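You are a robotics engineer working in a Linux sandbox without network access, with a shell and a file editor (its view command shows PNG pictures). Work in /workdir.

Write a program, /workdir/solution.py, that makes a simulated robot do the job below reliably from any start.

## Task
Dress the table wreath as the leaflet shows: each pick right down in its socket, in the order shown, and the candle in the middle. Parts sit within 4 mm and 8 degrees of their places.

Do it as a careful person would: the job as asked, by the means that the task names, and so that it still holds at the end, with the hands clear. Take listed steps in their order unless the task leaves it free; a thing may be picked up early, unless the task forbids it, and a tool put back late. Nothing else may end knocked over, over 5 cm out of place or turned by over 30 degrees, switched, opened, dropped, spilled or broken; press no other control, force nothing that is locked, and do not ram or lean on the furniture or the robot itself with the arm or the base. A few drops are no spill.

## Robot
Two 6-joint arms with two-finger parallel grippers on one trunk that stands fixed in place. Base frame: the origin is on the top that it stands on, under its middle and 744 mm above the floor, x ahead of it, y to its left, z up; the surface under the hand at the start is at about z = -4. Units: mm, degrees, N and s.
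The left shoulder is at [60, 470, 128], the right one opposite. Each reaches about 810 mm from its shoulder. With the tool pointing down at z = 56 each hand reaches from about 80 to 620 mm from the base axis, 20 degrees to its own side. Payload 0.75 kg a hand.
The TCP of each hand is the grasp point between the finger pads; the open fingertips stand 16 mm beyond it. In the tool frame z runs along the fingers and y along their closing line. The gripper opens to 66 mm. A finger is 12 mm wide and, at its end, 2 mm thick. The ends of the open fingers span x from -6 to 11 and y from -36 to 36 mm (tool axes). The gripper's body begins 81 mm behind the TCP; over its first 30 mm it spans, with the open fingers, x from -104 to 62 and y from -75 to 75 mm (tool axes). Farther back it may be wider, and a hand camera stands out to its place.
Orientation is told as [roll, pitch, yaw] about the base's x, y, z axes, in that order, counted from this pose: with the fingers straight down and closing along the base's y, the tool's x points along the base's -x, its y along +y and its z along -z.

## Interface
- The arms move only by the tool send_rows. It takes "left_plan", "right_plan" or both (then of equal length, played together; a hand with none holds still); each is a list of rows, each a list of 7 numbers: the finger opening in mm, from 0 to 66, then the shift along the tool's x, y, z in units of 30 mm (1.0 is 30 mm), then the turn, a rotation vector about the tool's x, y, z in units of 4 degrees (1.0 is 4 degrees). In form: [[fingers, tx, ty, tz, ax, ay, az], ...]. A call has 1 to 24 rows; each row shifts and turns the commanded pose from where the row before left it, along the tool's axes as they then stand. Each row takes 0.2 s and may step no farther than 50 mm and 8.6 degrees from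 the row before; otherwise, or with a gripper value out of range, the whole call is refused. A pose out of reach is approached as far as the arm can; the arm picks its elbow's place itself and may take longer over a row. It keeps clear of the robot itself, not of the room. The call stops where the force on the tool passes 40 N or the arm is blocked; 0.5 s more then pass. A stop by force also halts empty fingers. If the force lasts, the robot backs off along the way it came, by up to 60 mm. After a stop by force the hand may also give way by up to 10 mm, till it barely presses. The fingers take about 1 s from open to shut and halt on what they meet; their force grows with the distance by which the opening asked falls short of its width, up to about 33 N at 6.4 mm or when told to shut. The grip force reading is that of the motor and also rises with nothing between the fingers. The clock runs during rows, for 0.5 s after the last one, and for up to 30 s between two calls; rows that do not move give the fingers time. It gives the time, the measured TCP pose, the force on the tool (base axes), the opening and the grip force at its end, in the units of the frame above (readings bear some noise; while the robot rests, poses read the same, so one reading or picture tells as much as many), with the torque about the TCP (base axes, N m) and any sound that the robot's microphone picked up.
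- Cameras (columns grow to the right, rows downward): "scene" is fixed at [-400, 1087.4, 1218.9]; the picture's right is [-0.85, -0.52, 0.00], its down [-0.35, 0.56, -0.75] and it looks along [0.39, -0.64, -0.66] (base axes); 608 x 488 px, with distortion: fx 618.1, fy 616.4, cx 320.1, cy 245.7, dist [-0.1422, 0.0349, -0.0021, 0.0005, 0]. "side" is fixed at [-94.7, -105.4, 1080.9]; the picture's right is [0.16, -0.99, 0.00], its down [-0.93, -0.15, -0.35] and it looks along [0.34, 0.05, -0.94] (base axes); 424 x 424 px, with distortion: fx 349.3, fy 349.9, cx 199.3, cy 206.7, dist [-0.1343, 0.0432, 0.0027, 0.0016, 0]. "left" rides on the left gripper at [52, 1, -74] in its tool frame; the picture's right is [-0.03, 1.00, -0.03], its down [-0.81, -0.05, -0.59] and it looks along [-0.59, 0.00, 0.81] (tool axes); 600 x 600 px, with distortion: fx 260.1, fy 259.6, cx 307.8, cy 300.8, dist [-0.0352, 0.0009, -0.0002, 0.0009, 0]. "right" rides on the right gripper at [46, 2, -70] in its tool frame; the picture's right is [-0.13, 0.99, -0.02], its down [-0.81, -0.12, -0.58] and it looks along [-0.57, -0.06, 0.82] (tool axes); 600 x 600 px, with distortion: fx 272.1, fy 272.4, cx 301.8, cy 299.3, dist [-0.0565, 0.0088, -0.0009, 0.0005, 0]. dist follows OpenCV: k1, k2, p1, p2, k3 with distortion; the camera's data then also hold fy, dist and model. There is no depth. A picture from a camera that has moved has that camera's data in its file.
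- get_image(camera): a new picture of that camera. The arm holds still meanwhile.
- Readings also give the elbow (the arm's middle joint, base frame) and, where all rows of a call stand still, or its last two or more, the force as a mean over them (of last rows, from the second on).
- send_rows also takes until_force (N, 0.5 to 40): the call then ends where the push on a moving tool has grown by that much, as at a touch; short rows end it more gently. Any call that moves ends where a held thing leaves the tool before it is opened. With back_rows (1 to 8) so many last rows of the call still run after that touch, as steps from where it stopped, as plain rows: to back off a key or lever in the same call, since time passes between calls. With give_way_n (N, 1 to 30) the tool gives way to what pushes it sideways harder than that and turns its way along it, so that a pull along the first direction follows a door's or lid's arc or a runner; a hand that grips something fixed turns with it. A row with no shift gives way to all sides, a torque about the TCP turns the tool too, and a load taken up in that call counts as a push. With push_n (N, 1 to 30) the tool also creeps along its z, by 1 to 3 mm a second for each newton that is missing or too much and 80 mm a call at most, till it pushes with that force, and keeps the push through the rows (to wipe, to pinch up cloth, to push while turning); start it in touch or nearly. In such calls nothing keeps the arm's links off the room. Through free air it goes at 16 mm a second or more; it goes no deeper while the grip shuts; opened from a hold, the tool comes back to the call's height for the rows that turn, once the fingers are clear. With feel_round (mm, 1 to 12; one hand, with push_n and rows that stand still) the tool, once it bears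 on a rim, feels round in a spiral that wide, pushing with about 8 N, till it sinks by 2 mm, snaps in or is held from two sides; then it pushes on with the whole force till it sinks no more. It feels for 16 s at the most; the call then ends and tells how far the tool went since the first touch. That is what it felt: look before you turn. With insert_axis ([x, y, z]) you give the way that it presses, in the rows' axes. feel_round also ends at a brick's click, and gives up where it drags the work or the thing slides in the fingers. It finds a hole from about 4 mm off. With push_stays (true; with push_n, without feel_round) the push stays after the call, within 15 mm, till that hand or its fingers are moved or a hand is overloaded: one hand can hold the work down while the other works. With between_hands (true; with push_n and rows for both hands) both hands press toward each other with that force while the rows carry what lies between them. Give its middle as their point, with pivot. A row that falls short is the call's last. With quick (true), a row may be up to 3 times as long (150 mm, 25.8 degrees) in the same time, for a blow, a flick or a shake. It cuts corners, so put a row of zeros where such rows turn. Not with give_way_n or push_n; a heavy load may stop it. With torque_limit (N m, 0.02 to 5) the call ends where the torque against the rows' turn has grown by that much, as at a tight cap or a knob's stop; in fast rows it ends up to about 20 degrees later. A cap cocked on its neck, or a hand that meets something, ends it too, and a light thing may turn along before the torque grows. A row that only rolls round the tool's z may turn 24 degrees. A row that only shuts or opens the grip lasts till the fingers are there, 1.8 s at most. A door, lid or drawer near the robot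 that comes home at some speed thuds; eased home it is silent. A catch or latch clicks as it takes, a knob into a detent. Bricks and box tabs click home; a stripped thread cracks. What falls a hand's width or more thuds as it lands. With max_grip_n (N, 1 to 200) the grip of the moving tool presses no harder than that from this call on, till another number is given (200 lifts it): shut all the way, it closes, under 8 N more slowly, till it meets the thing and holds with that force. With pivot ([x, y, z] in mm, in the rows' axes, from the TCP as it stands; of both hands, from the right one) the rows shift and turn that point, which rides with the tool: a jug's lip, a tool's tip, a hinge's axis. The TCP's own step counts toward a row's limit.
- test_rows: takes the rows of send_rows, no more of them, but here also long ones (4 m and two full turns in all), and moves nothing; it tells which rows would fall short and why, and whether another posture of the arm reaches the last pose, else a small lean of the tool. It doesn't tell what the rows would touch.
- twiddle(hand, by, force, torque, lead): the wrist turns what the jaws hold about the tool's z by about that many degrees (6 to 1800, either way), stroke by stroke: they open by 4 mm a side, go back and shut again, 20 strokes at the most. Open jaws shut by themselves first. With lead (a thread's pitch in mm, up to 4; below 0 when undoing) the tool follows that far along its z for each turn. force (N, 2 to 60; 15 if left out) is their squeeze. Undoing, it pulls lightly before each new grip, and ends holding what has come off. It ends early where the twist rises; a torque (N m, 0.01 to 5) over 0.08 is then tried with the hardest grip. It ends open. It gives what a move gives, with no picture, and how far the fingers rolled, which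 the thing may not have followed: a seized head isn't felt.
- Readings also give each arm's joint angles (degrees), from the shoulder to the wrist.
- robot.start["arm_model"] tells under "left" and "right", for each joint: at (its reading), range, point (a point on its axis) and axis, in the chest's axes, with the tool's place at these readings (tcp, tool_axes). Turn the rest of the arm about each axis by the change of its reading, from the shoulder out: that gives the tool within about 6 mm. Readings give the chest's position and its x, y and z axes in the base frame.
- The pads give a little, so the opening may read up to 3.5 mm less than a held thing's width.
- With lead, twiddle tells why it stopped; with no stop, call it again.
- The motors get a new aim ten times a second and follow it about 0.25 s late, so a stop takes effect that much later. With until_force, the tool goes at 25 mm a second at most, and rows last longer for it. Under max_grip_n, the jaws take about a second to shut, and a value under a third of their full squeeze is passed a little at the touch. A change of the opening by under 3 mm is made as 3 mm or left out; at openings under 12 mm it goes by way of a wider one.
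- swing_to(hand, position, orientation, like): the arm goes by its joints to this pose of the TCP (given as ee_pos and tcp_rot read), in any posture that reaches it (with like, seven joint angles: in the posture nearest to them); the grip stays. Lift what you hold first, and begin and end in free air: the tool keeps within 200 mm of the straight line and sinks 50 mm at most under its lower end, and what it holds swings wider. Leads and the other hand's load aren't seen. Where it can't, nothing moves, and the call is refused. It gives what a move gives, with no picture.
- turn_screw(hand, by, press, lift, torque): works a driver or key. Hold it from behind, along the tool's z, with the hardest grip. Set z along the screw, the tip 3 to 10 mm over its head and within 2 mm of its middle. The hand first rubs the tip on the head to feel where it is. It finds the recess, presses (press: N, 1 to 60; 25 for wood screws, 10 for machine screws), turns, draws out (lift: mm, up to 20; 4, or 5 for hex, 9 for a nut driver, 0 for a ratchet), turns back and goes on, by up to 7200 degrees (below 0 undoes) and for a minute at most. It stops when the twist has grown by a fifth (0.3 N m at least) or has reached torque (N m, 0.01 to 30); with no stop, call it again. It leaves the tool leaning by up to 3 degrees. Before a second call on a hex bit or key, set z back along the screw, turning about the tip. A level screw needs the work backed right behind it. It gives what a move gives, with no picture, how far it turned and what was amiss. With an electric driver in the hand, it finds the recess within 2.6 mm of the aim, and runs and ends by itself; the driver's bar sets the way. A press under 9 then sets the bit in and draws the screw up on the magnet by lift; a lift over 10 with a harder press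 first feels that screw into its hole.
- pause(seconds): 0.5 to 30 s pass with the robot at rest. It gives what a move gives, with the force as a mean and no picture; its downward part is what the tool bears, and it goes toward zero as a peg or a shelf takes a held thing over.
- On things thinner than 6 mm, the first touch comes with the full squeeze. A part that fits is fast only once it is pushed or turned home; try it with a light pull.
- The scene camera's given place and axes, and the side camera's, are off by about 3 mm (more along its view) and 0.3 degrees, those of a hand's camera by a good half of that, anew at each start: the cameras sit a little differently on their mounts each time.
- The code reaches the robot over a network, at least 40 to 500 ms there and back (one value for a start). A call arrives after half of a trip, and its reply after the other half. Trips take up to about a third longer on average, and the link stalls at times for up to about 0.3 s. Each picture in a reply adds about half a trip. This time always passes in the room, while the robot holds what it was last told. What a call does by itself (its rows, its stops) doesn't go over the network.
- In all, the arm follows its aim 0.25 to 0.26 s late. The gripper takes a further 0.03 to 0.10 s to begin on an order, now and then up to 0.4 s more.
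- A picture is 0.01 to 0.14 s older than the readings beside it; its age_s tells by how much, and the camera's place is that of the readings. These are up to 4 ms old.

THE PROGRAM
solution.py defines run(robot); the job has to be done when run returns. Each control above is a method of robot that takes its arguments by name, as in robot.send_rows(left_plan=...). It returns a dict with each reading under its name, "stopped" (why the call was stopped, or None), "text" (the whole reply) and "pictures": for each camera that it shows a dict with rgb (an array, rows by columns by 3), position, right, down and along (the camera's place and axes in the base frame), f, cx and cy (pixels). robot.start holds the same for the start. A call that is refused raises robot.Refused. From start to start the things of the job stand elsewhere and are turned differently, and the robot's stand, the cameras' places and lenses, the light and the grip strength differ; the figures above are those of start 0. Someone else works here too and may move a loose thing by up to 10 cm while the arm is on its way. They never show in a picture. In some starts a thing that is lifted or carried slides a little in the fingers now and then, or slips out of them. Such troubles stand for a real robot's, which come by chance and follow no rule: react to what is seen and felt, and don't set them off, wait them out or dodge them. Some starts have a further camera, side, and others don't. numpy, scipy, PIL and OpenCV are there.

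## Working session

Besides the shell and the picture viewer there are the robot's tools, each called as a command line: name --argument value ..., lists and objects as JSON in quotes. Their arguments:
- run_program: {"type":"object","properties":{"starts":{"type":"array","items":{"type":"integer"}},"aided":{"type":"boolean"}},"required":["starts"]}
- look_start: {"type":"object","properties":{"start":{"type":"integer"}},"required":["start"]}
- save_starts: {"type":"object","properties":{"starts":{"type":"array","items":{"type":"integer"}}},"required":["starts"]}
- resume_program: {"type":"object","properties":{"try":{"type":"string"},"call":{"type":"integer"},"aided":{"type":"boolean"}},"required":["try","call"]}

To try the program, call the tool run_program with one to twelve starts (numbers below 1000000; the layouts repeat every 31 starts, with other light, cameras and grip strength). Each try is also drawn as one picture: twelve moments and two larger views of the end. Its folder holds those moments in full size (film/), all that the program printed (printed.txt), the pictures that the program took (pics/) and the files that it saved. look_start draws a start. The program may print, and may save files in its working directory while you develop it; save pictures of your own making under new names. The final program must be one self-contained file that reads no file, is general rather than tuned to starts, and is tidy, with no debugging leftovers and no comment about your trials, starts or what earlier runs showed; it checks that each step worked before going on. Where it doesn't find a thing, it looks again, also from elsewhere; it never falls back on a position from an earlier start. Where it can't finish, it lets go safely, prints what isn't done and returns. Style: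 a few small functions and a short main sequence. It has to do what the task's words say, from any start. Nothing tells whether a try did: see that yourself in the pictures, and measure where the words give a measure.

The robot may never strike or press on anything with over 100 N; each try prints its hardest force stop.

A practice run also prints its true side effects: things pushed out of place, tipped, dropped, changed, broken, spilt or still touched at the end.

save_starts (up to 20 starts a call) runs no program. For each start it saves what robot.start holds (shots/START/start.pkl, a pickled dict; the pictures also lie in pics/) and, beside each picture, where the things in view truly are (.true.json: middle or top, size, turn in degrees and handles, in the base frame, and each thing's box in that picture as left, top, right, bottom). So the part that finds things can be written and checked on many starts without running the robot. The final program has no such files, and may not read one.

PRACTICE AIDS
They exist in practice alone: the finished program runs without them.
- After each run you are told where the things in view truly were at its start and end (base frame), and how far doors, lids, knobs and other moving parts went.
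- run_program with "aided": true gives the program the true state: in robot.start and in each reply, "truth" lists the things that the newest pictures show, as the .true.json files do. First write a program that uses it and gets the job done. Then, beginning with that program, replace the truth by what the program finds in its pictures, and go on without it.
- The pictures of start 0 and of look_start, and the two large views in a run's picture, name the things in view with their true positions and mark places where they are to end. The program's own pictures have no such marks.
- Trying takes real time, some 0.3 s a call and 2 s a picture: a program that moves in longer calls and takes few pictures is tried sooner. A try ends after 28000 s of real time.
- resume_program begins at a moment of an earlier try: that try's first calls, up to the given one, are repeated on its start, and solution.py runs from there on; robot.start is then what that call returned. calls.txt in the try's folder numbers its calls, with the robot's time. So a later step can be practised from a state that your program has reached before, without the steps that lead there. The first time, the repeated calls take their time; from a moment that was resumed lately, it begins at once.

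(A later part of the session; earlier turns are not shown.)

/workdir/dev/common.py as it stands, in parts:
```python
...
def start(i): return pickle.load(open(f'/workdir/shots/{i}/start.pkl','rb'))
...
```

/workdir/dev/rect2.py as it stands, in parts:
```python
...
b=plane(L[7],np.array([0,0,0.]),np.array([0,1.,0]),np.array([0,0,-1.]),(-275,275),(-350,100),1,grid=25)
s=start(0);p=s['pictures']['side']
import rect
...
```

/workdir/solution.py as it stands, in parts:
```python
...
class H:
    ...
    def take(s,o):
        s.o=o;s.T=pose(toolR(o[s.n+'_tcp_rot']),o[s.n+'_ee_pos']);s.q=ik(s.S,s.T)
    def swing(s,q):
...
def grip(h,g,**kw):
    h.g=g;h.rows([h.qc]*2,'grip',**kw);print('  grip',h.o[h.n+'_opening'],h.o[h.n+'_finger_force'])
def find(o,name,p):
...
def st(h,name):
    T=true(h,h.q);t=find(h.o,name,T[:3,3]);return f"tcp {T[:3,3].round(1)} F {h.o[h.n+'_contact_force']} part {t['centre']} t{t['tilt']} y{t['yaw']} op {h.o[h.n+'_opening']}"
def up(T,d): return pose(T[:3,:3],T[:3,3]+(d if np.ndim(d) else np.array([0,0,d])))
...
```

```bash
cd /workdir; df -h . | tail -1; free -g | head -2; ls runs/006_start3/pics | head -4; mkdir -p dev/src; cat > dev/src/10_geometry.py <<'E'
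"""Dress the table wreath as its leaflet shows.

Both arms are first calibrated on the wreath's sockets while they survey the table. Each part is then
found, gripped with the hand leaning so that its camera sees the peg, measured in the hand, set into its
socket with light touches, and checked. Lengths are in mm, angles in degrees, poses are 4 x 4 matrices.
"""
from collections import namedtuple

import cv2
import numpy as np
from scipy.optimize import least_squares
from scipy.spatial import cKDTree
from scipy.spatial.transform import Rotation

UP = np.array([0.0, 0.0, 1.0])
RANDOM = np.random.default_rng(0)


class Trouble(Exception):
    """A step did not work."""


# ---------------------------------------------------------------- geometry

def unit(v):
    return v / (np.linalg.norm(v, axis=-1, keepdims=True) + 1e-12)


def length(v):
    return np.linalg.norm(v, axis=-1)


def angle_between(a, b):
    return np.degrees(np.arccos(np.clip((unit(a) * unit(b)).sum(-1), -1, 1)))


def bearing(v):
    return np.degrees(np.arctan2(v[..., 1], v[..., 0]))


def level(angle):
    """Level unit vectors with these bearings."""
    a = np.radians(angle)
    return np.stack([np.cos(a), np.sin(a), 0 * a], -1)


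def grid(*values):
    """All combinations of the values, one to a row."""
    return np.stack(np.meshgrid(*values, indexing="ij"), -1).reshape(-1, len(values)).astype(float)


def turn(axes, *angles):
    """Rotation matrices from Euler angles, which may be arrays."""
    angles = np.stack(np.broadcast_arrays(*angles), -1)
    flat = Rotation.from_euler(axes, angles.reshape(-1, len(axes)), degrees=True)
    return flat.as_matrix().reshape(*angles.shape[:-1], 3, 3)


def pose(axes, place):
    place = np.asarray(place, float)
    out = np.zeros(np.broadcast_shapes(axes.shape[:-2], place.shape[:-1]) + (4, 4))
    out[..., :3, :3], out[..., :3, 3], out[..., 3, 3] = axes, place, 1
    return out


def shifted(frame, by):
    return pose(frame[..., :3, :3], frame[..., :3, 3] + by)


def carry(frame, points):
    """Points (n x 3) given in a frame, or in each of many frames, in the frame's parent."""
    return points @ np.swapaxes(frame[..., :3, :3], -1, -2) + frame[..., None, :3, 3]


def leaning(place, heading, lean):
    """Tool poses that point down and lean toward a heading, with the hand's camera on the low side."""
    return pose(turn("ZY", heading, 180 - np.asarray(lean, float)), place)


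E
cat > dev/src/20_arm.py <<'E'
# ---------------------------------------------------------------- arms

UPPER_ARM, FOREARM, HAND, ELBOW_BEND = 305.85, 300.0, 199.7, 11.23
JOINT_RANGE = np.array([[-130, -70, 24, -120, 14, -166], [130, 66, 170, 120, 121, 166]])
REST = np.array([0.0, -35, 110, 0, 95, 0])
FINGERS_DOWN = np.diag([-1.0, 1, -1])
OPEN = 66.0


def links(q):
    """Elbow, wrist and tool pose, from the shoulder, for joint angles (... x 6)."""
    waist, shoulder, bend, roll, pitch, spin = np.moveaxis(q, -1, 0)
    elbow = UPPER_ARM * turn("ZY", waist, shoulder + ELBOW_BEND)[..., 2]
    forearm = turn("ZY", waist, shoulder + bend)
    wrist = elbow + FOREARM * forearm[..., 2]
    tool = forearm @ turn("ZYZ", roll, pitch, spin)
    return elbow, wrist, pose(tool, wrist + HAND * tool[..., 2])


def inverse(tool):
    """Joint angles, elbow up, for tool poses from the shoulder; too far a pose gives a straight elbow."""
    wrist = tool[..., :3, 3] - HAND * tool[..., :3, 2]
    reach, slope = length(wrist), angle_between(wrist, UP)
    upper, lower = (np.degrees(np.arccos(np.clip((a * a + reach ** 2 - b * b) / (2 * a * reach), -1, 1)))
                    for a, b in ((UPPER_ARM, FOREARM), (FOREARM, UPPER_ARM)))
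    hand = np.swapaxes(turn("ZY", bearing(wrist), slope + lower), -1, -2) @ tool[..., :3, :3]
    return np.stack([bearing(wrist), slope - upper - ELBOW_BEND, upper + lower + ELBOW_BEND, bearing(hand[..., 2]),
                     angle_between(hand[..., 2], UP), bearing(hand[..., 2, :] * [-1, 1, 0])], -1)


def load(q):
    """The arm's own weight as each joint bears it, in rough units."""
    elbow, wrist, tool = links(q)
    fore, hand = wrist - elbow, tool[..., :3, 3] - wrist
    out, axes = level(q[..., 0]), turn("ZYZ", q[..., 0], q[..., 1] + q[..., 2], q[..., 3])
    moment = np.cross(UP, hand)
    return np.stack([0 * out, (elbow + 0.55 * fore + 0.15 * hand) * out, (fore + 0.27 * hand) * out,
                     moment * axes[..., 2], moment * axes[..., 1], 0 * out], -2).sum(-1) / 300


def in_range(q):
    return ((q > JOINT_RANGE[0]) & (q < JOINT_RANGE[1])).all(-1)


class Arm:
    """One arm. Joint angles are the motors' readings; poses are true ones, by the calibration in `error`."""
    ERROR_SIZES = np.array([2, 2, 2, 4, 3, 4] + [0.01, 0.5, 0.7, 0.3, 0.3, 0.01] + [4, 4, 2] + [1.5] * 3 + [0.2] * 3)

    def __init__(self, robot, name):
        self.robot, self.name, self.side = robot, name, 1 if name == "left" else -1
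        self.shoulder = np.add(robot.start["chest position"], robot.start["arm_model"][name]["point"][1])
        self.error = np.zeros(21)  # joint offsets, sag, the shoulder's shift, the camera's shift and turn
        self.trail = np.zeros((2, 6))  # learnt lag of each joint, going back and going forward
        self.fingers, self.squeeze = OPEN, 200
        self.read(robot.start)
        self.command = self.q

    def read(self, reply):
        self.reading = pose(turn("xyz", *reply[self.name + "_tcp_rot"]) @ FINGERS_DOWN, reply[self.name + "_ee_pos"])
        self.q = inverse(shifted(self.reading, -self.shoulder))
        self.opening = reply[self.name + "_opening"]
        self.force = np.array(reply[self.name + "_contact_force"])

    def true_links(self, q):
        elbow, wrist, tool = links(q + self.error[:6] + self.error[6:12] * load(q))
        shoulder = self.shoulder + self.error[12:15]
        return elbow + shoulder, wrist + shoulder, shifted(tool, shoulder)

    def tool(self, q=None):
        return self.true_links(self.q if q is None else q)[2]

    def joints(self, tool):
        q = inverse(shifted(tool, -self.shoulder - self.error[12:15])) - self.error[:6]
        return q - self.error[6:12] * load(q)

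    def lag(self, q, way):
        """How far the joints come to rest from their command, by weight and friction, when going this way."""
        weight = load(q)
        friction = [0.17, 0.45, 0.1, 0.17, 0.28, 0.22] + [0, 0.55, 0.33, 0, 0, 0] * abs(weight)
        learnt = self.trail.mean(0) + way * (self.trail[1] - self.trail[0]) / 2
        return [0, 0.25, 0, 0, 0, 0] + [0, 0.8, 0.38, 0.3, 0.3, 0] * weight - way * friction + learnt

    def anchor(self):
        """Give the present command as an absolute pose, since rows only ever add to it."""
        tool = shifted(links(self.command)[2], self.shoulder)
        angles = Rotation.from_matrix(tool[:3, :3] @ FINGERS_DOWN).as_euler("xyz", degrees=True)
        like = np.insert(self.command * [-self.side, 1, 1, -self.side, 1, -self.side], 2, 0)
        self.read(self.robot.swing_to(hand=self.name, position=tool[:3, 3].tolist(), orientation=angles.tolist(),
                                      like=like.tolist()))

    def play(self, commands):
        """Send one row for each set of joint angles."""
        tools = links(np.vstack([self.command, commands]))[2]
        steps = np.linalg.inv(tools[:-1]) @ tools[1:]
        turns = Rotation.from_matrix(steps[:, :3, :3]).as_rotvec(degrees=True)
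        rows = np.column_stack([np.full(len(steps), self.fingers), steps[:, :3, 3] / 30, turns / 4])
        for batch in np.array_split(rows, -(-len(rows) // 24)):
            reply = self.robot.send_rows(**{self.name + "_plan": batch.tolist()}, max_grip_n=self.squeeze)
            self.read(reply)
            if reply["stopped"] or "out of reach" in reply["text"]:
                self.command = self.q
                raise Trouble(reply["stopped"] or "the arm fell short")
        self.command = np.array(commands[-1])

    def sweep(self, *postures):
        """Go through these postures, joint by joint, and come to rest."""
        commands = [self.command]
        for q in postures:
            fine = links(np.linspace(commands[-1], q, 11))[2]
            steps = np.linalg.inv(fine[:-1]) @ fine[1:]
            spin = np.degrees(Rotation.from_matrix(steps[:, :3, :3]).magnitude())
            count = 2 + int(10 * max(length(steps[:, :3, 3]).max() / 35, spin.max() / 7.5))
            goal = q - self.lag(q, np.clip(q - commands[-1], -1, 1))
            commands += list(np.linspace(commands[-1], goal, count + 1)[1:])
        self.play(commands[1:] + commands[-1:])

    def look(self):
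        return View(self, self.robot.get_image(camera=self.name)["pictures"][self.name])


E
cat > dev/src/30_view.py <<'E'
class View:
    def __init__(self, arm, picture):
        pass


SURVEY = [(300, 370, 330, -90, 0), (420, 380, 280, -40, 0), (380, 260, 310, 0, 8), (170, 220, 330, 10, 0),
          (250, 80, 220, -20, 18), (300, 50, 230, -65, 0), (370, 90, 220, -135, 18), (290, 160, 300, -90, 0),
          (140, 210, 290, -175, 0)]
E
cat > dev/recorder.py <<'E'


import pickle as _pickle, time as _time, traceback as _tb
class _Recorder:
    def __init__(s, robot):
        s._r = robot; s.start = robot.start; s.Refused = robot.Refused; s.log = [('start', {}, s._strip(robot.start))]; s.last = robot.start
    def _strip(s, o):
        o = dict(o); o['pictures'] = {c: {k: v for k, v in p.items() if k != 'rgb'} for c, p in o.get('pictures', {}).items()}; return o
    def __getattr__(s, name):
        def call(**kw):
            try: o = getattr(s._r, name)(**kw)
            except s.Refused as e:
                s.log.append((name, kw, str(e))); raise
            s.log.append((name, kw, s._strip(o))); s.last = o; return o
        return call
_run = run
def run(robot):
    global REC
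    REC = _Recorder(robot); t0 = _time.time()
    try: _run(REC)
    finally:
        _pickle.dump(REC.log, open('log.pkl', 'wb')); open('time.txt', 'w').write(f'wall {_time.time()-t0:.0f} cpu {_time.process_time():.0f}\n')
E
cat dev/src/*.py > solution.py; cat >> solution.py <<'E'
def run(robot):
    arms = [Arm(robot, n) for n in ("left", "right")]
    for arm in arms:
        arm.anchor(); arm.sweep(REST)
    for arm in arms:
        for x, y, z, heading, lean in SURVEY:
            arm.sweep(arm.joints(leaning((x, y * arm.side, z), heading * arm.side, lean))); arm.look()
        arm.sweep(REST)
E
cat dev/recorder.py >> solution.py
python3 - <<'E'
import solution as S, numpy as np
np.set_printoptions(precision=1,suppress=True)
for x,y,z,h,l in S.SURVEY:
    T=S.leaning((x-60,y-470,z-128),h,l);q=S.inverse(T);print(q,S.in_range(q),abs(S.links(q)[2]-T).max().round(6))
print(S.links(S.REST)[2][:3,3]+[60,470,128])
E
```

```text
/dev/vda        252G  2.0G   80G   3% /
               total        used        free      shared  buff/cache   available
Mem:               3           0           3           0           0           3
000_left.json
000_left.png
000_right.json
000_right.png
[-22.6 -15.7  86.9  -0.  108.8  67.4] True 0.0
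[-14.    3.2  76.1  -0.  100.7  26. ] True 0.0
[-35.7   2.3  71.8   4.7  99.4 -34.7] True 0.0
[-66.3 -13.3  84.6   0.  108.7 -76.3] True 0.0
[-70.3   6.3  85.6  14.1  76.8 -52.2] True 0.0
[-60.3  27.2  50.8  -0.  102.    4.7] True 0.0
[-43.6  27.5  54.3 -18.2  98.3  88.8] True 0.0
[-53.4   7.3  66.9  -0.  105.8  36.6] True 0.0
[-72.9 -15.5  94.6  -0.  100.9 102.1] True 0.0
[261.2 470.  288.9]
```

```bash
cd /workdir && ls && ls dev dev/src runs && cat dev/src/*.py && cat dev/recorder.py && tail -40 solution.py
```

```text
dev
pics
runs
shots
solution.py
start0
dev:
a.png
an1.py
an2.py
an3.py
b.png
cal3.py
common.py
m_left.png
m_right.png
m_scene.png
m_side.png
probe2.py
probe_lib.py
recorder.py
rect.py
rect2.py
src

dev/src:
10_geometry.py
20_arm.py
30_view.py

runs:
003_start0
004_start3
004_start5
005_start3
006_start3
007_start3
"""Dress the table wreath as its leaflet shows.

Both arms are first calibrated on the wreath's sockets while they survey the table. Each part is then
found, gripped with the hand leaning so that its camera sees the peg, measured in the hand, set into its
socket with light touches, and checked. Lengths are in mm, angles in degrees, poses are 4 x 4 matrices.
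"""
from collections import namedtuple

import cv2
import numpy as np
from scipy.optimize import least_squares
from scipy.spatial import cKDTree
from scipy.spatial.transform import Rotation

UP = np.array([0.0, 0.0, 1.0])
RANDOM = np.random.default_rng(0)


class Trouble(Exception):
    """A step did not work."""


# ---------------------------------------------------------------- geometry

def unit(v):
    return v / (np.linalg.norm(v, axis=-1, keepdims=True) + 1e-12)


def length(v):
    return np.linalg.norm(v, axis=-1)


def angle_between(a, b):
    return np.degrees(np.arccos(np.clip((unit(a) * unit(b)).sum(-1), -1, 1)))


def bearing(v):
    return np.degrees(np.arctan2(v[..., 1], v[..., 0]))


def level(angle):
    """Level unit vectors with these bearings."""
    a = np.radians(angle)
    return np.stack([np.cos(a), np.sin(a), 0 * a], -1)


def grid(*values):
    """All combinations of the values, one to a row."""
    return np.stack(np.meshgrid(*values, indexing="ij"), -1).reshape(-1, len(values)).astype(float)


def turn(axes, *angles):
    """Rotation matrices from Euler angles, which may be arrays."""
    angles = np.stack(np.broadcast_arrays(*angles), -1)
    flat = Rotation.from_euler(axes, angles.reshape(-1, len(axes)), degrees=True)
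    return flat.as_matrix().reshape(*angles.shape[:-1], 3, 3)


def pose(axes, place):
    place = np.asarray(place, float)
    out = np.zeros(np.broadcast_shapes(axes.shape[:-2], place.shape[:-1]) + (4, 4))
    out[..., :3, :3], out[..., :3, 3], out[..., 3, 3] = axes, place, 1
    return out


def shifted(frame, by):
    return pose(frame[..., :3, :3], frame[..., :3, 3] + by)


def carry(frame, points):
    """Points (n x 3) given in a frame, or in each of many frames, in the frame's parent."""
    return points @ np.swapaxes(frame[..., :3, :3], -1, -2) + frame[..., None, :3, 3]


def leaning(place, heading, lean):
    """Tool poses that point down and lean toward a heading, with the hand's camera on the low side."""
    return pose(turn("ZY", heading, 180 - np.asarray(lean, float)), place)


# ---------------------------------------------------------------- arms

UPPER_ARM, FOREARM, HAND, ELBOW_BEND = 305.85, 300.0, 199.7, 11.23
JOINT_RANGE = np.array([[-130, -70, 24, -120, 14, -166], [130, 66, 170, 120, 121, 166]])
REST = np.array([0.0, -35, 110, 0, 95, 0])
FINGERS_DOWN = np.diag([-1.0, 1, -1])
OPEN = 66.0


def links(q):
    """Elbow, wrist and tool pose, from the shoulder, for joint angles (... x 6)."""
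    waist, shoulder, bend, roll, pitch, spin = np.moveaxis(q, -1, 0)
    elbow = UPPER_ARM * turn("ZY", waist, shoulder + ELBOW_BEND)[..., 2]
    forearm = turn("ZY", waist, shoulder + bend)
    wrist = elbow + FOREARM * forearm[..., 2]
    tool = forearm @ turn("ZYZ", roll, pitch, spin)
    return elbow, wrist, pose(tool, wrist + HAND * tool[..., 2])


def inverse(tool):
    """Joint angles, elbow up, for tool poses from the shoulder; too far a pose gives a straight elbow."""
    wrist = tool[..., :3, 3] - HAND * tool[..., :3, 2]
    reach, slope = length(wrist), angle_between(wrist, UP)
    upper, lower = (np.degrees(np.arccos(np.clip((a * a + reach ** 2 - b * b) / (2 * a * reach), -1, 1)))
                    for a, b in ((UPPER_ARM, FOREARM), (FOREARM, UPPER_ARM)))
    hand = np.swapaxes(turn("ZY", bearing(wrist), slope + lower), -1, -2) @ tool[..., :3, :3]
    return np.stack([bearing(wrist), slope - upper - ELBOW_BEND, upper + lower + ELBOW_BEND, bearing(hand[..., 2]),
                     angle_between(hand[..., 2], UP), bearing(hand[..., 2, :] * [-1, 1, 0])], -1)


def load(q):
    """The arm's own weight as each joint bears it, in rough units."""
    elbow, wrist, tool = links(q)
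    fore, hand = wrist - elbow, tool[..., :3, 3] - wrist
    out, axes = level(q[..., 0]), turn("ZYZ", q[..., 0], q[..., 1] + q[..., 2], q[..., 3])
    moment = np.cross(UP, hand)
    return np.stack([0 * out, (elbow + 0.55 * fore + 0.15 * hand) * out, (fore + 0.27 * hand) * out,
                     moment * axes[..., 2], moment * axes[..., 1], 0 * out], -2).sum(-1) / 300


def in_range(q):
    return ((q > JOINT_RANGE[0]) & (q < JOINT_RANGE[1])).all(-1)


class Arm:
    """One arm. Joint angles are the motors' readings; poses are true ones, by the calibration in `error`."""
    ERROR_SIZES = np.array([2, 2, 2, 4, 3, 4] + [0.01, 0.5, 0.7, 0.3, 0.3, 0.01] + [4, 4, 2] + [1.5] * 3 + [0.2] * 3)

    def __init__(self, robot, name):
        self.robot, self.name, self.side = robot, name, 1 if name == "left" else -1
        self.shoulder = np.add(robot.start["chest position"], robot.start["arm_model"][name]["point"][1])
        self.error = np.zeros(21)  # joint offsets, sag, the shoulder's shift, the camera's shift and turn
        self.trail = np.zeros((2, 6))  # learnt lag of each joint, going back and going forward
        self.fingers, self.squeeze = OPEN, 200
        self.read(robot.start)
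        self.command = self.q

    def read(self, reply):
        self.reading = pose(turn("xyz", *reply[self.name + "_tcp_rot"]) @ FINGERS_DOWN, reply[self.name + "_ee_pos"])
        self.q = inverse(shifted(self.reading, -self.shoulder))
        self.opening = reply[self.name + "_opening"]
        self.force = np.array(reply[self.name + "_contact_force"])

    def true_links(self, q):
        elbow, wrist, tool = links(q + self.error[:6] + self.error[6:12] * load(q))
        shoulder = self.shoulder + self.error[12:15]
        return elbow + shoulder, wrist + shoulder, shifted(tool, shoulder)

    def tool(self, q=None):
        return self.true_links(self.q if q is None else q)[2]

    def joints(self, tool):
        q = inverse(shifted(tool, -self.shoulder - self.error[12:15])) - self.error[:6]
        return q - self.error[6:12] * load(q)

    def lag(self, q, way):
        """How far the joints come to rest from their command, by weight and friction, when going this way."""
        weight = load(q)
        friction = [0.17, 0.45, 0.1, 0.17, 0.28, 0.22] + [0, 0.55, 0.33, 0, 0, 0] * abs(weight)
        learnt = self.trail.mean(0) + way * (self.trail[1] - self.trail[0]) / 2
        return [0, 0.25, 0, 0, 0, 0] + [0, 0.8, 0.38, 0.3, 0.3, 0] * weight - way * friction + learnt

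    def anchor(self):
        """Give the present command as an absolute pose, since rows only ever add to it."""
        tool = shifted(links(self.command)[2], self.shoulder)
        angles = Rotation.from_matrix(tool[:3, :3] @ FINGERS_DOWN).as_euler("xyz", degrees=True)
        like = np.insert(self.command * [-self.side, 1, 1, -self.side, 1, -self.side], 2, 0)
        self.read(self.robot.swing_to(hand=self.name, position=tool[:3, 3].tolist(), orientation=angles.tolist(),
                                      like=like.tolist()))

    def play(self, commands):
        """Send one row for each set of joint angles."""
        tools = links(np.vstack([self.command, commands]))[2]
        steps = np.linalg.inv(tools[:-1]) @ tools[1:]
        turns = Rotation.from_matrix(steps[:, :3, :3]).as_rotvec(degrees=True)
        rows = np.column_stack([np.full(len(steps), self.fingers), steps[:, :3, 3] / 30, turns / 4])
        for batch in np.array_split(rows, -(-len(rows) // 24)):
            reply = self.robot.send_rows(**{self.name + "_plan": batch.tolist()}, max_grip_n=self.squeeze)
            self.read(reply)
            if reply["stopped"] or "out of reach" in reply["text"]:
                self.command = self.q
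                raise Trouble(reply["stopped"] or "the arm fell short")
        self.command = np.array(commands[-1])

    def sweep(self, *postures):
        """Go through these postures, joint by joint, and come to rest."""
        commands = [self.command]
        for q in postures:
            fine = links(np.linspace(commands[-1], q, 11))[2]
            steps = np.linalg.inv(fine[:-1]) @ fine[1:]
            spin = np.degrees(Rotation.from_matrix(steps[:, :3, :3]).magnitude())
            count = 2 + int(10 * max(length(steps[:, :3, 3]).max() / 35, spin.max() / 7.5))
            goal = q - self.lag(q, np.clip(q - commands[-1], -1, 1))
            commands += list(np.linspace(commands[-1], goal, count + 1)[1:])
        self.play(commands[1:] + commands[-1:])

    def look(self):
        return View(self, self.robot.get_image(camera=self.name)["pictures"][self.name])


class View:
    def __init__(self, arm, picture):
        pass


SURVEY = [(300, 370, 330, -90, 0), (420, 380, 280, -40, 0), (380, 260, 310, 0, 8), (170, 220, 330, 10, 0),
          (250, 80, 220, -20, 18), (300, 50, 230, -65, 0), (370, 90, 220, -135, 18), (290, 160, 300, -90, 0),
          (140, 210, 290, -175, 0)]


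import pickle as _pickle, time as _time, traceback as _tb
class _Recorder:
    def __init__(s, robot):
        s._r = robot; s.start = robot.start; s.Refused = robot.Refused; s.log = [('start', {}, s._strip(robot.start))]; s.last = robot.start
    def _strip(s, o):
        o = dict(o); o['pictures'] = {c: {k: v for k, v in p.items() if k != 'rgb'} for c, p in o.get('pictures', {}).items()}; return o
    def __getattr__(s, name):
        def call(**kw):
            try: o = getattr(s._r, name)(**kw)
            except s.Refused as e:
                s.log.append((name, kw, str(e))); raise
            s.log.append((name, kw, s._strip(o))); s.last = o; return o
        return call
_run = run
def run(robot):
    global REC
    REC = _Recorder(robot); t0 = _time.time()
    try: _run(REC)
    finally:
        _pickle.dump(REC.log, open('log.pkl', 'wb')); open('time.txt', 'w').write(f'wall {_time.time()-t0:.0f} cpu {_time.process_time():.0f}\n')


class View:
    def __init__(self, arm, picture):
        pass


SURVEY = [(300, 370, 330, -90, 0), (420, 380, 280, -40, 0), (380, 260, 310, 0, 8), (170, 220, 330, 10, 0),
          (250, 80, 220, -20, 18), (300, 50, 230, -65, 0), (370, 90, 220, -135, 18), (290, 160, 300, -90, 0),
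          (140, 210, 290, -175, 0)]
def run(robot):
    arms = [Arm(robot, n) for n in ("left", "right")]
    for arm in arms:
        arm.anchor(); arm.sweep(REST)
    for arm in arms:
        for x, y, z, heading, lean in SURVEY:
            arm.sweep(arm.joints(leaning((x, y * arm.side, z), heading * arm.side, lean))); arm.look()
        arm.sweep(REST)


import pickle as _pickle, time as _time, traceback as _tb
class _Recorder:
    def __init__(s, robot):
        s._r = robot; s.start = robot.start; s.Refused = robot.Refused; s.log = [('start', {}, s._strip(robot.start))]; s.last = robot.start
    def _strip(s, o):
        o = dict(o); o['pictures'] = {c: {k: v for k, v in p.items() if k != 'rgb'} for c, p in o.get('pictures', {}).items()}; return o
    def __getattr__(s, name):
        def call(**kw):
            try: o = getattr(s._r, name)(**kw)
            except s.Refused as e:
                s.log.append((name, kw, str(e))); raise
            s.log.append((name, kw, s._strip(o))); s.last = o; return o
        return call
_run = run
def run(robot):
    global REC
    REC = _Recorder(robot); t0 = _time.time()
    try: _run(REC)
    finally:
        _pickle.dump(REC.log, open('log.pkl', 'wb')); open('time.txt', 'w').write(f'wall {_time.time()-t0:.0f} cpu {_time.process_time():.0f}\n')
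```

```bash
cd /workdir && cat dev/common.py && cat dev/cal3.py && cat dev/probe_lib.py
```

```text
import json,pickle,glob,os,numpy as np,cv2
from scipy.spatial.transform import Rotation as Rot
np.set_printoptions(precision=2,suppress=True,linewidth=170)
def start(i): return pickle.load(open(f'/workdir/shots/{i}/start.pkl','rb'))
def truth(i):
    out=[]
    for f in sorted(glob.glob(f'/workdir/shots/{i}/pics/*.true.json')):
        for o in json.load(open(f))['things']:
            if not any(p['name']==o['name'] and p['centre']==o['centre'] for p in out): out.append(o)
    return out
R0=np.diag([-1.,1,-1])
def toolR(rpy): return Rot.from_euler('xyz',rpy,degrees=True).as_matrix()@R0
def KD(p): return np.array([[p['f'],0,p['cx']],[0,p['fy'],p['cy']],[0,0,1]]),np.array(p['dist'],float)
def camT(p):
    T=np.eye(4);u,_,v=np.linalg.svd(np.array([p['right'],p['down'],p['along']]).T);T[:3,:3]=u@v;T[:3,3]=p['position'];return T
def green_blobs(rgb):
    im=cv2.GaussianBlur(rgb.astype(np.float32),(0,0),0.9)+6
    g=np.log(im[...,1]/im[...,0])
    bg=cv2.medianBlur(np.clip(g*200+128,0,255).astype(np.uint8),61).astype(np.float32)/200-0.64
    top=g-cv2.morphologyEx(cv2.GaussianBlur(g,(0,0),1.5),cv2.MORPH_OPEN,np.ones((41,41),np.uint8))
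    n,lab,st,c=cv2.connectedComponentsWithStats((top>0.22).astype(np.uint8))
    out=[]
    for i in range(1,n):
        if st[i,4]<12 or st[i,0]==0 or st[i,1]==0 or st[i,0]+st[i,2]==600: continue
        cs,_=cv2.findContours((lab==i).astype(np.uint8),cv2.RETR_EXTERNAL,cv2.CHAIN_APPROX_NONE)
        h=cv2.convexHull(cs[0]);m=cv2.moments(h)
        if m['m00']<8 or cv2.contourArea(cs[0])<0.85*m['m00']: continue
        out.append((m['m10']/m['m00'],m['m01']/m['m00'],m['m00']))
    return np.array(out).reshape(-1,3)
import numpy as np
CAL={'left':np.array([0.2952, -0.1323, -0.2126, -0.6282, -0.5977, -1.9267, -0.0, 0.0128, 0.4864, -0.0587, -0.2353, 0.0, -0.772, -1.6433, -0.2706, -0.3302, -0.2542, -0.0086, -1.2661, 0.1924, 0.0282, 0.0, -0.0, 0.0]),'right':np.array([1.6292, 0.3661, 1.0285, -5.1722, 0.7252, -2.2971, -0.0, -0.2125, -0.7601, 0.0392, 0.0653, -0.0, -0.166, 0.2681, 0.4199, -0.0563, -0.0558, -0.0101, 5.5818, 4.3446, 0.5434, -0.0, -0.0, 0.0])}
WX=np.array([-0.015531569616277247, -0.016328295194313575, -0.0057331543680405545, -0.1422336688559695, -1.5821987053935938])
import pickle, time, numpy as np, cv2
from scipy.spatial.transform import Rotation as Rot
np.set_printoptions(precision=2,suppress=True,linewidth=170)
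R0=np.diag([-1.,1,-1])
def toolR(rpy): return Rot.from_euler('xyz',rpy,degrees=True).as_matrix()@R0
def rpyof(R): return Rot.from_matrix(R@R0).as_euler('xyz',degrees=True)
def turn(ax,a): return Rot.from_euler(ax,a,degrees=True).as_matrix()
def pose(R,p):
    T=np.eye(4);T[:3,:3]=R;T[:3,3]=p;return T
def aim(az,tilt): return turn('ZY',[az,180-tilt])
LOG=[];MOV=[]
UP,FORE,HAND,BEND=305.85,300.,199.7,11.23
def fk(S,q):
    e=S+turn('ZY',[q[0],q[1]+BEND])[:,2]*UP
    F=turn('ZY',[q[0],q[1]+q[2]]);R=F@turn('ZYZ',q[3:])
    return pose(R,e+F[:,2]*FORE+R[:,2]*HAND)
def ik(S,T):
    w=T[:3,3]-HAND*T[:3,2]-S;d=np.linalg.norm(w)
    a1=np.degrees(np.arctan2(w[1],w[0]));pol=np.degrees(np.arccos(w[2]/d))
    a=np.degrees(np.arccos((UP**2+d*d-FORE**2)/(2*UP*d)));b=np.degrees(np.arccos((FORE**2+d*d-UP**2)/(2*FORE*d)))
    M=turn('ZY',[a1,pol+b]).T@T[:3,:3]
    return np.r_[a1,pol-a-BEND,a+b+BEND,Rot.from_matrix(M).as_euler('ZYZ',degrees=True)]
SH={'left':np.array([60,470,128.]),'right':np.array([60,-470,128.])}
class H:
    def __init__(s,robot,n):
        s.r=robot;s.n=n;s.S=SH[n];s.sg=np.array([-1,1,1,-1,1,-1]) if n=='left' else np.ones(6);s.take(robot.start);s.g=66;s.qc=s.q.copy()
    def take(s,o):
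        s.o=o;s.T=pose(toolR(o[s.n+'_tcp_rot']),o[s.n+'_ee_pos']);s.q=ik(s.S,s.T)
    def swing(s,q):
        T=fk(s.S,q)
        s.take(s.r.swing_to(hand=s.n,position=T[:3,3].tolist(),orientation=rpyof(T[:3,:3]).tolist(),like=np.insert(q*s.sg,2,0).tolist()));s.qc=np.array(q,float)
        MOV.append(('swing',s.n,s.qc.copy(),s.q.copy(),s.o))
    def rows(s,qs,tag='',**kw):
        rows=[];A=fk(s.S,s.qc)
        for q in qs:
            B=fk(s.S,q);D=np.linalg.inv(A)@B;A=B
            rows.append([float(x) for x in (s.g,*(D[:3,3]/30),*(Rot.from_matrix(D[:3,:3]).as_rotvec(degrees=True)/4))])
        s.qc=np.array(qs[-1],float)
        for i in range(0,len(rows),24):
            s.take(s.r.send_rows(**{s.n+'_plan':rows[i:i+24]},**kw))
            if s.o['stopped'] or 'reach' in s.o['text']: print('!!',tag,s.o['stopped'],[x for x in s.o['text'].split('\n') if 'reach' in x])
        MOV.append((tag,s.n,s.qc.copy(),s.q.copy(),s.o))
    def goq(s,q,step=5.,still=0,tag='',**kw):
        q=np.array(q,float);d=q-s.qc
        n=int(np.ceil(max(np.abs(d[:3]).sum()*1.6,np.abs(d).sum()/1.5,1e-3)/step))
        s.rows([s.qc+d*(i+1)/n for i in range(n)]+[q]*still,tag,**kw)
    def go(s,T,**kw): s.goq(ik(s.S,T),**kw)
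    def pic(s,tag='',cam=None):
        o=s.r.get_image(camera=cam or s.n);LOG.append((tag,cam or s.n,o,s.o,s.qc.copy()));return o
def save(): pickle.dump(LOG,open('log.pkl','wb'));pickle.dump(MOV,open('mov.pkl','wb'))
```

run_program --starts '[0,1,2,3]' --aided true

```text
start 0: the program ran to its end; ended at 71 s after 44 calls; force stops 0; side effects: none; picture: runs/008_start0/film.png
truly, at the start (base frame, mm): straw wreath middle [266.0, -15.0, 21.0], turned -73.0 degrees; pumpkin pick middle [65.0, 307.0, 28.0], turned -102.0 degrees; pine cone pick middle [217.0, -506.0, 11.0], turned 36.0 degrees; gourd pick middle [301.0, -328.0, 34.0], turned -89.0 degrees; heather pick middle [361.0, -236.0, 47.0], turned 64.0 degrees; pumpkin pick middle [265.0, 207.0, 32.0], turned -61.0 degrees; pine cone pick middle [256.0, 286.0, 41.0], turned -13.0 degrees; gourd pick middle [98.0, -248.0, 30.0], turned 68.0 degrees; heather pick middle [337.0, 214.0, 47.0], turned -163.0 degrees; pumpkin pick middle [374.0, -316.0, 32.0], turned -54.0 degrees; pine cone pick middle [497.0, 256.0, 12.0], turned 84.0 degrees; gourd pick middle [153.0, -367.0, 30.0], turned 40.0 degrees; heather pick middle [289.0, -248.0, 47.0], turned 0.0 degrees; pillar candle middle [16.0, 122.0, 35.0], turned -132.0 degrees; pick holder middle [294.0, -290.0, 9.0], turned -80.0 degrees; pick holder middle [260.0, 246.0, 9.0], turned -83.0 degrees
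truly, at the end (base frame, mm): straw wreath middle [266.0, -15.0, 21.0], turned -73.0 degrees; pumpkin pick middle [65.0, 307.0, 28.0], turned -102.0 degrees; pine cone pick middle [217.0, -506.0, 11.0], turned 36.0 degrees; gourd pick middle [301.0, -328.0, 34.0], turned -89.0 degrees; heather pick middle [361.0, -236.0, 47.0], turned 64.0 degrees; pumpkin pick middle [265.0, 207.0, 32.0], turned -61.0 degrees; pine cone pick middle [256.0, 286.0, 41.0], turned -13.0 degrees; gourd pick middle [98.0, -248.0, 30.0], turned 68.0 degrees; heather pick middle [337.0, 214.0, 47.0], turned -163.0 degrees; pumpkin pick middle [374.0, -316.0, 32.0], turned -54.0 degrees; pine cone pick middle [497.0, 256.0, 12.0], turned 84.0 degrees; gourd pick middle [153.0, -367.0, 30.0], turned 40.0 degrees; heather pick middle [289.0, -248.0, 47.0], turned 0.0 degrees; pillar candle middle [16.0, 122.0, 35.0], turned -132.0 degrees; pick holder middle [294.0, -290.0, 9.0], turned -80.0 degrees; pick holder middle [260.0, 246.0, 9.0], turned -83.0 degrees

start 1: the program ran to its end; ended at 72 s after 44 calls; force stops 0; side effects: none; picture: runs/008_start1/film.png
truly, at the start (base frame, mm): straw wreath middle [351.0, -18.0, 15.0], turned -75.0 degrees; pumpkin pick middle [324.0, -414.0, 23.0], turned 175.0 degrees; pine cone pick middle [67.0, -265.0, 6.0], turned 97.0 degrees; gourd pick middle [422.0, 343.0, 28.0], turned -157.0 degrees; heather pick middle [425.0, -236.0, 41.0], turned 12.0 degrees; pumpkin pick middle [351.0, -313.0, 26.0], turned -139.0 degrees; pine cone pick middle [423.0, -315.0, 35.0], turned -94.0 degrees; gourd pick middle [212.0, 301.0, 24.0], turned -175.0 degrees; heather pick middle [454.0, 178.0, 37.0], turned -172.0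 degrees; pumpkin pick middle [410.0, 266.0, 26.0], turned -122.0 degrees; pine cone pick middle [493.0, 331.0, 35.0], turned -106.0 degrees; gourd pick middle [303.0, 267.0, 24.0], turned -79.0 degrees; heather pick middle [355.0, -233.0, 40.0], turned -12.0 degrees; pillar candle middle [123.0, -119.0, 29.0], turned -65.0 degrees; pick holder middle [352.0, -274.0, 4.0], turned -92.0 degrees; pick holder middle [416.0, 304.0, 4.0], turned -99.0 degrees
truly, at the end (base frame, mm): straw wreath middle [351.0, -18.0, 15.0], turned -75.0 degrees; pumpkin pick middle [324.0, -414.0, 23.0], turned 175.0 degrees; pine cone pick middle [67.0, -265.0, 6.0], turned 97.0 degrees; gourd pick middle [422.0, 343.0, 28.0], turned -157.0 degrees; heather pick middle [425.0, -236.0, 41.0], turned 12.0 degrees; pumpkin pick middle [351.0, -313.0, 26.0], turned -139.0 degrees; pine cone pick middle [423.0, -315.0, 35.0], turned -94.0 degrees; gourd pick middle [212.0, 301.0, 24.0], turned -175.0 degrees; heather pick middle [454.0, 178.0, 37.0], turned -172.0 degrees; pumpkin pick middle [410.0, 266.0, 26.0], turned -122.0 degrees; pine cone pick middle [493.0, 331.0, 35.0], turned -106.0 degrees; gourd pick middle [303.0, 267.0, 24.0], turned -79.0 degrees; heather pick middle [355.0, -233.0, 40.0], turned -12.0 degrees; pillar candle middle [123.0, -119.0, 29.0], turned -65.0 degrees; pick holder middle [352.0, -274.0, 4.0], turned -92.0 degrees; pick holder middle [416.0, 304.0, 4.0], turned -99.0 degrees

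start 2: the program ran to its end; ended at 82 s after 44 calls; force stops 0; side effects: none; picture: runs/008_start2/film.png
truly, at the start (base frame, mm): straw wreath middle [253.0, -32.0, 23.0], turned -92.0 degrees; pumpkin pick middle [46.0, -282.0, 31.0], turned -95.0 degrees; pine cone pick middle [415.0, -304.0, 43.0], turned 65.0 degrees; gourd pick middle [248.0, 184.0, 36.0], turned -53.0 degrees; heather pick middle [397.0, -226.0, 49.0], turned 41.0 degrees; pumpkin pick middle [342.0, -323.0, 35.0], turned 94.0 degrees; pine cone pick middle [236.0, 263.0, 43.0], turned 145.0 degrees; gourd pick middle [354.0, -493.0, 32.0], turned -96.0 degrees; heather pick middle [322.0, 198.0, 49.0], turned -158.0 degrees; pumpkin pick middle [310.0, 275.0, 35.0], turned -56.0 degrees; pine cone pick middle [269.0, -341.0, 43.0], turned -140.0 degrees; gourd pick middle [62.0, 170.0, 32.0], turned 113.0 degrees; heather pick middle [325.0, -247.0, 49.0], turned 4.0 degrees; pillar candle middle [-6.0, 225.0, 38.0], turned -171.0 degrees; pick holder middle [242.0, 224.0, 11.0], turned -81.0 degrees; pick holder middle [332.0, -284.0, 11.0], turned -76.0 degrees
truly, at the end (base frame, mm): straw wreath middle [253.0, -32.0, 23.0], turned -92.0 degrees; pumpkin pick middle [46.0, -282.0, 31.0], turned -95.0 degrees; pine cone pick middle [415.0, -304.0, 43.0], turned 65.0 degrees; gourd pick middle [248.0, 184.0, 36.0], turned -53.0 degrees; heather pick middle [397.0, -226.0, 49.0], turned 41.0 degrees; pumpkin pick middle [342.0, -323.0, 35.0], turned 94.0 degrees; pine cone pick middle [236.0, 263.0, 43.0], turned 145.0 degrees; gourd pick middle [354.0, -493.0, 32.0], turned -96.0 degrees; heather pick middle [322.0, 198.0, 49.0], turned -158.0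 degrees; pumpkin pick middle [310.0, 275.0, 35.0], turned -56.0 degrees; pine cone pick middle [269.0, -341.0, 43.0], turned -140.0 degrees; gourd pick middle [62.0, 170.0, 32.0], turned 113.0 degrees; heather pick middle [325.0, -247.0, 49.0], turned 4.0 degrees; pillar candle middle [-6.0, 225.0, 38.0], turned -171.0 degrees; pick holder middle [332.0, -284.0, 11.0], turned -76.0 degrees; pick holder middle [242.0, 224.0, 11.0], turned -81.0 degrees

start 3: the program ran to its end; ended at 90 s after 44 calls; force stops 0; side effects: none; picture: runs/008_start3/film.png
truly, at the start (base frame, mm): straw wreath middle [321.0, -18.0, 24.0], turned -105.0 degrees; pumpkin pick middle [264.0, -425.0, 32.0], turned 79.0 degrees; pine cone pick middle [112.0, -273.0, 15.0], turned 45.0 degrees; gourd pick middle [387.0, 284.0, 37.0], turned 42.0 degrees; heather pick middle [387.0, -229.0, 50.0], turned 48.0 degrees; pumpkin pick middle [313.0, -309.0, 35.0], turned 66.0 degrees; pine cone pick middle [366.0, 209.0, 44.0], turned 64.0 degrees; gourd pick middle [279.0, 415.0, 33.0], turned -109.0 degrees; heather pick middle [386.0, 158.0, 24.0], turned -168.0 degrees; pumpkin pick middle [386.0, -309.0, 35.0], turned 58.0 degrees; pine cone pick middle [582.0, 258.0, 15.0], turned -91.0 degrees; gourd pick middle [295.0, 228.0, 37.0], turned -18.0 degrees; heather pick middle [316.0, -228.0, 50.0], turned -19.0 degrees; pillar candle middle [157.0, -171.0, 39.0], turned 109.0 degrees; pick holder middle [313.0, -269.0, 13.0], turned -90.0 degrees; pick holder middle [377.0, 246.0, 13.0], turned -106.0 degrees
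truly, at the end (base frame, mm): straw wreath middle [321.0, -18.0, 24.0], turned -105.0 degrees; pumpkin pick middle [264.0, -425.0, 32.0], turned 79.0 degrees; pine cone pick middle [112.0, -273.0, 15.0], turned 45.0 degrees; gourd pick middle [387.0, 284.0, 37.0], turned 42.0 degrees; heather pick middle [387.0, -229.0, 50.0], turned 48.0 degrees; pumpkin pick middle [313.0, -309.0, 35.0], turned 66.0 degrees; pine cone pick middle [366.0, 209.0, 44.0], turned 64.0 degrees; gourd pick middle [279.0, 415.0, 33.0], turned -109.0 degrees; heather pick middle [386.0, 158.0, 24.0], turned -168.0 degrees; pumpkin pick middle [386.0, -309.0, 35.0], turned 58.0 degrees; pine cone pick middle [582.0, 258.0, 15.0], turned -91.0 degrees; gourd pick middle [295.0, 228.0, 37.0], turned -18.0 degrees; heather pick middle [316.0, -228.0, 50.0], turned -19.0 degrees; pillar candle middle [157.0, -171.0, 39.0], turned 109.0 degrees; pick holder middle [313.0, -269.0, 13.0], turned -90.0 degrees; pick holder middle [377.0, 246.0, 13.0], turned -106.0 degrees
```

```bash
cd /workdir && ls runs/008_start1/ runs/008_start1/pics | head -80; cat runs/008_start1/time.txt
cat > dev/mont.py <<'E'
import sys,glob,cv2,numpy as np
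def mont(files,out,size=300,cols=6):
    ims=[]
    for f in files:
        im=cv2.imread(f) if isinstance(f,str) else f
        im=cv2.resize(im,(size,size),interpolation=cv2.INTER_AREA)
        if isinstance(f,str): cv2.putText(im,f.split('/')[-1][:5],(3,14),0,0.5,(0,0,255),1)
        ims.append(im)
    while len(ims)%cols: ims.append(np.zeros_like(ims[0]))
    cv2.imwrite(out,np.vstack([np.hstack(ims[i:i+cols]) for i in range(0,len(ims),cols)]))
if __name__=='__main__':
    fs=[f for f in sorted(glob.glob(sys.argv[1]+'/pics/*.png')) if '/000_' not in f]
    a,b=(int(sys.argv[2]),int(sys.argv[3])) if len(sys.argv)>3 else (0,18)
    mont(fs[a:b],'/workdir/dev/a.png',int(sys.argv[4]) if len(sys.argv)>4 else 300,int(sys.argv[5]) if len(sys.argv)>5 else 6)
E
python3 dev/mont.py runs/008_start1
```

```text
runs/008_start1/:
calls.txt
film
film.png
log.pkl
pics
printed.txt
solution.py
time.txt

runs/008_start1/pics:
000_left.json
000_left.png
000_right.json
000_right.png
000_scene.json
000_scene.png
000_side.json
000_side.png
008_left.json
008_left.png
010_left.json
010_left.png
012_left.json
012_left.png
015_left.json
015_left.png
017_left.json
017_left.png
019_left.json
019_left.png
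022_left.json
022_left.png
025_left.json
025_left.png
027_left.json
027_left.png
033_right.json
033_right.png
035_right.json
035_right.png
037_right.json
037_right.png
040_right.json
040_right.png
042_right.json
042_right.png
044_right.json
044_right.png
047_right.json
047_right.png
050_right.json
050_right.png
052_right.json
052_right.png
wall 48 cpu 1
```

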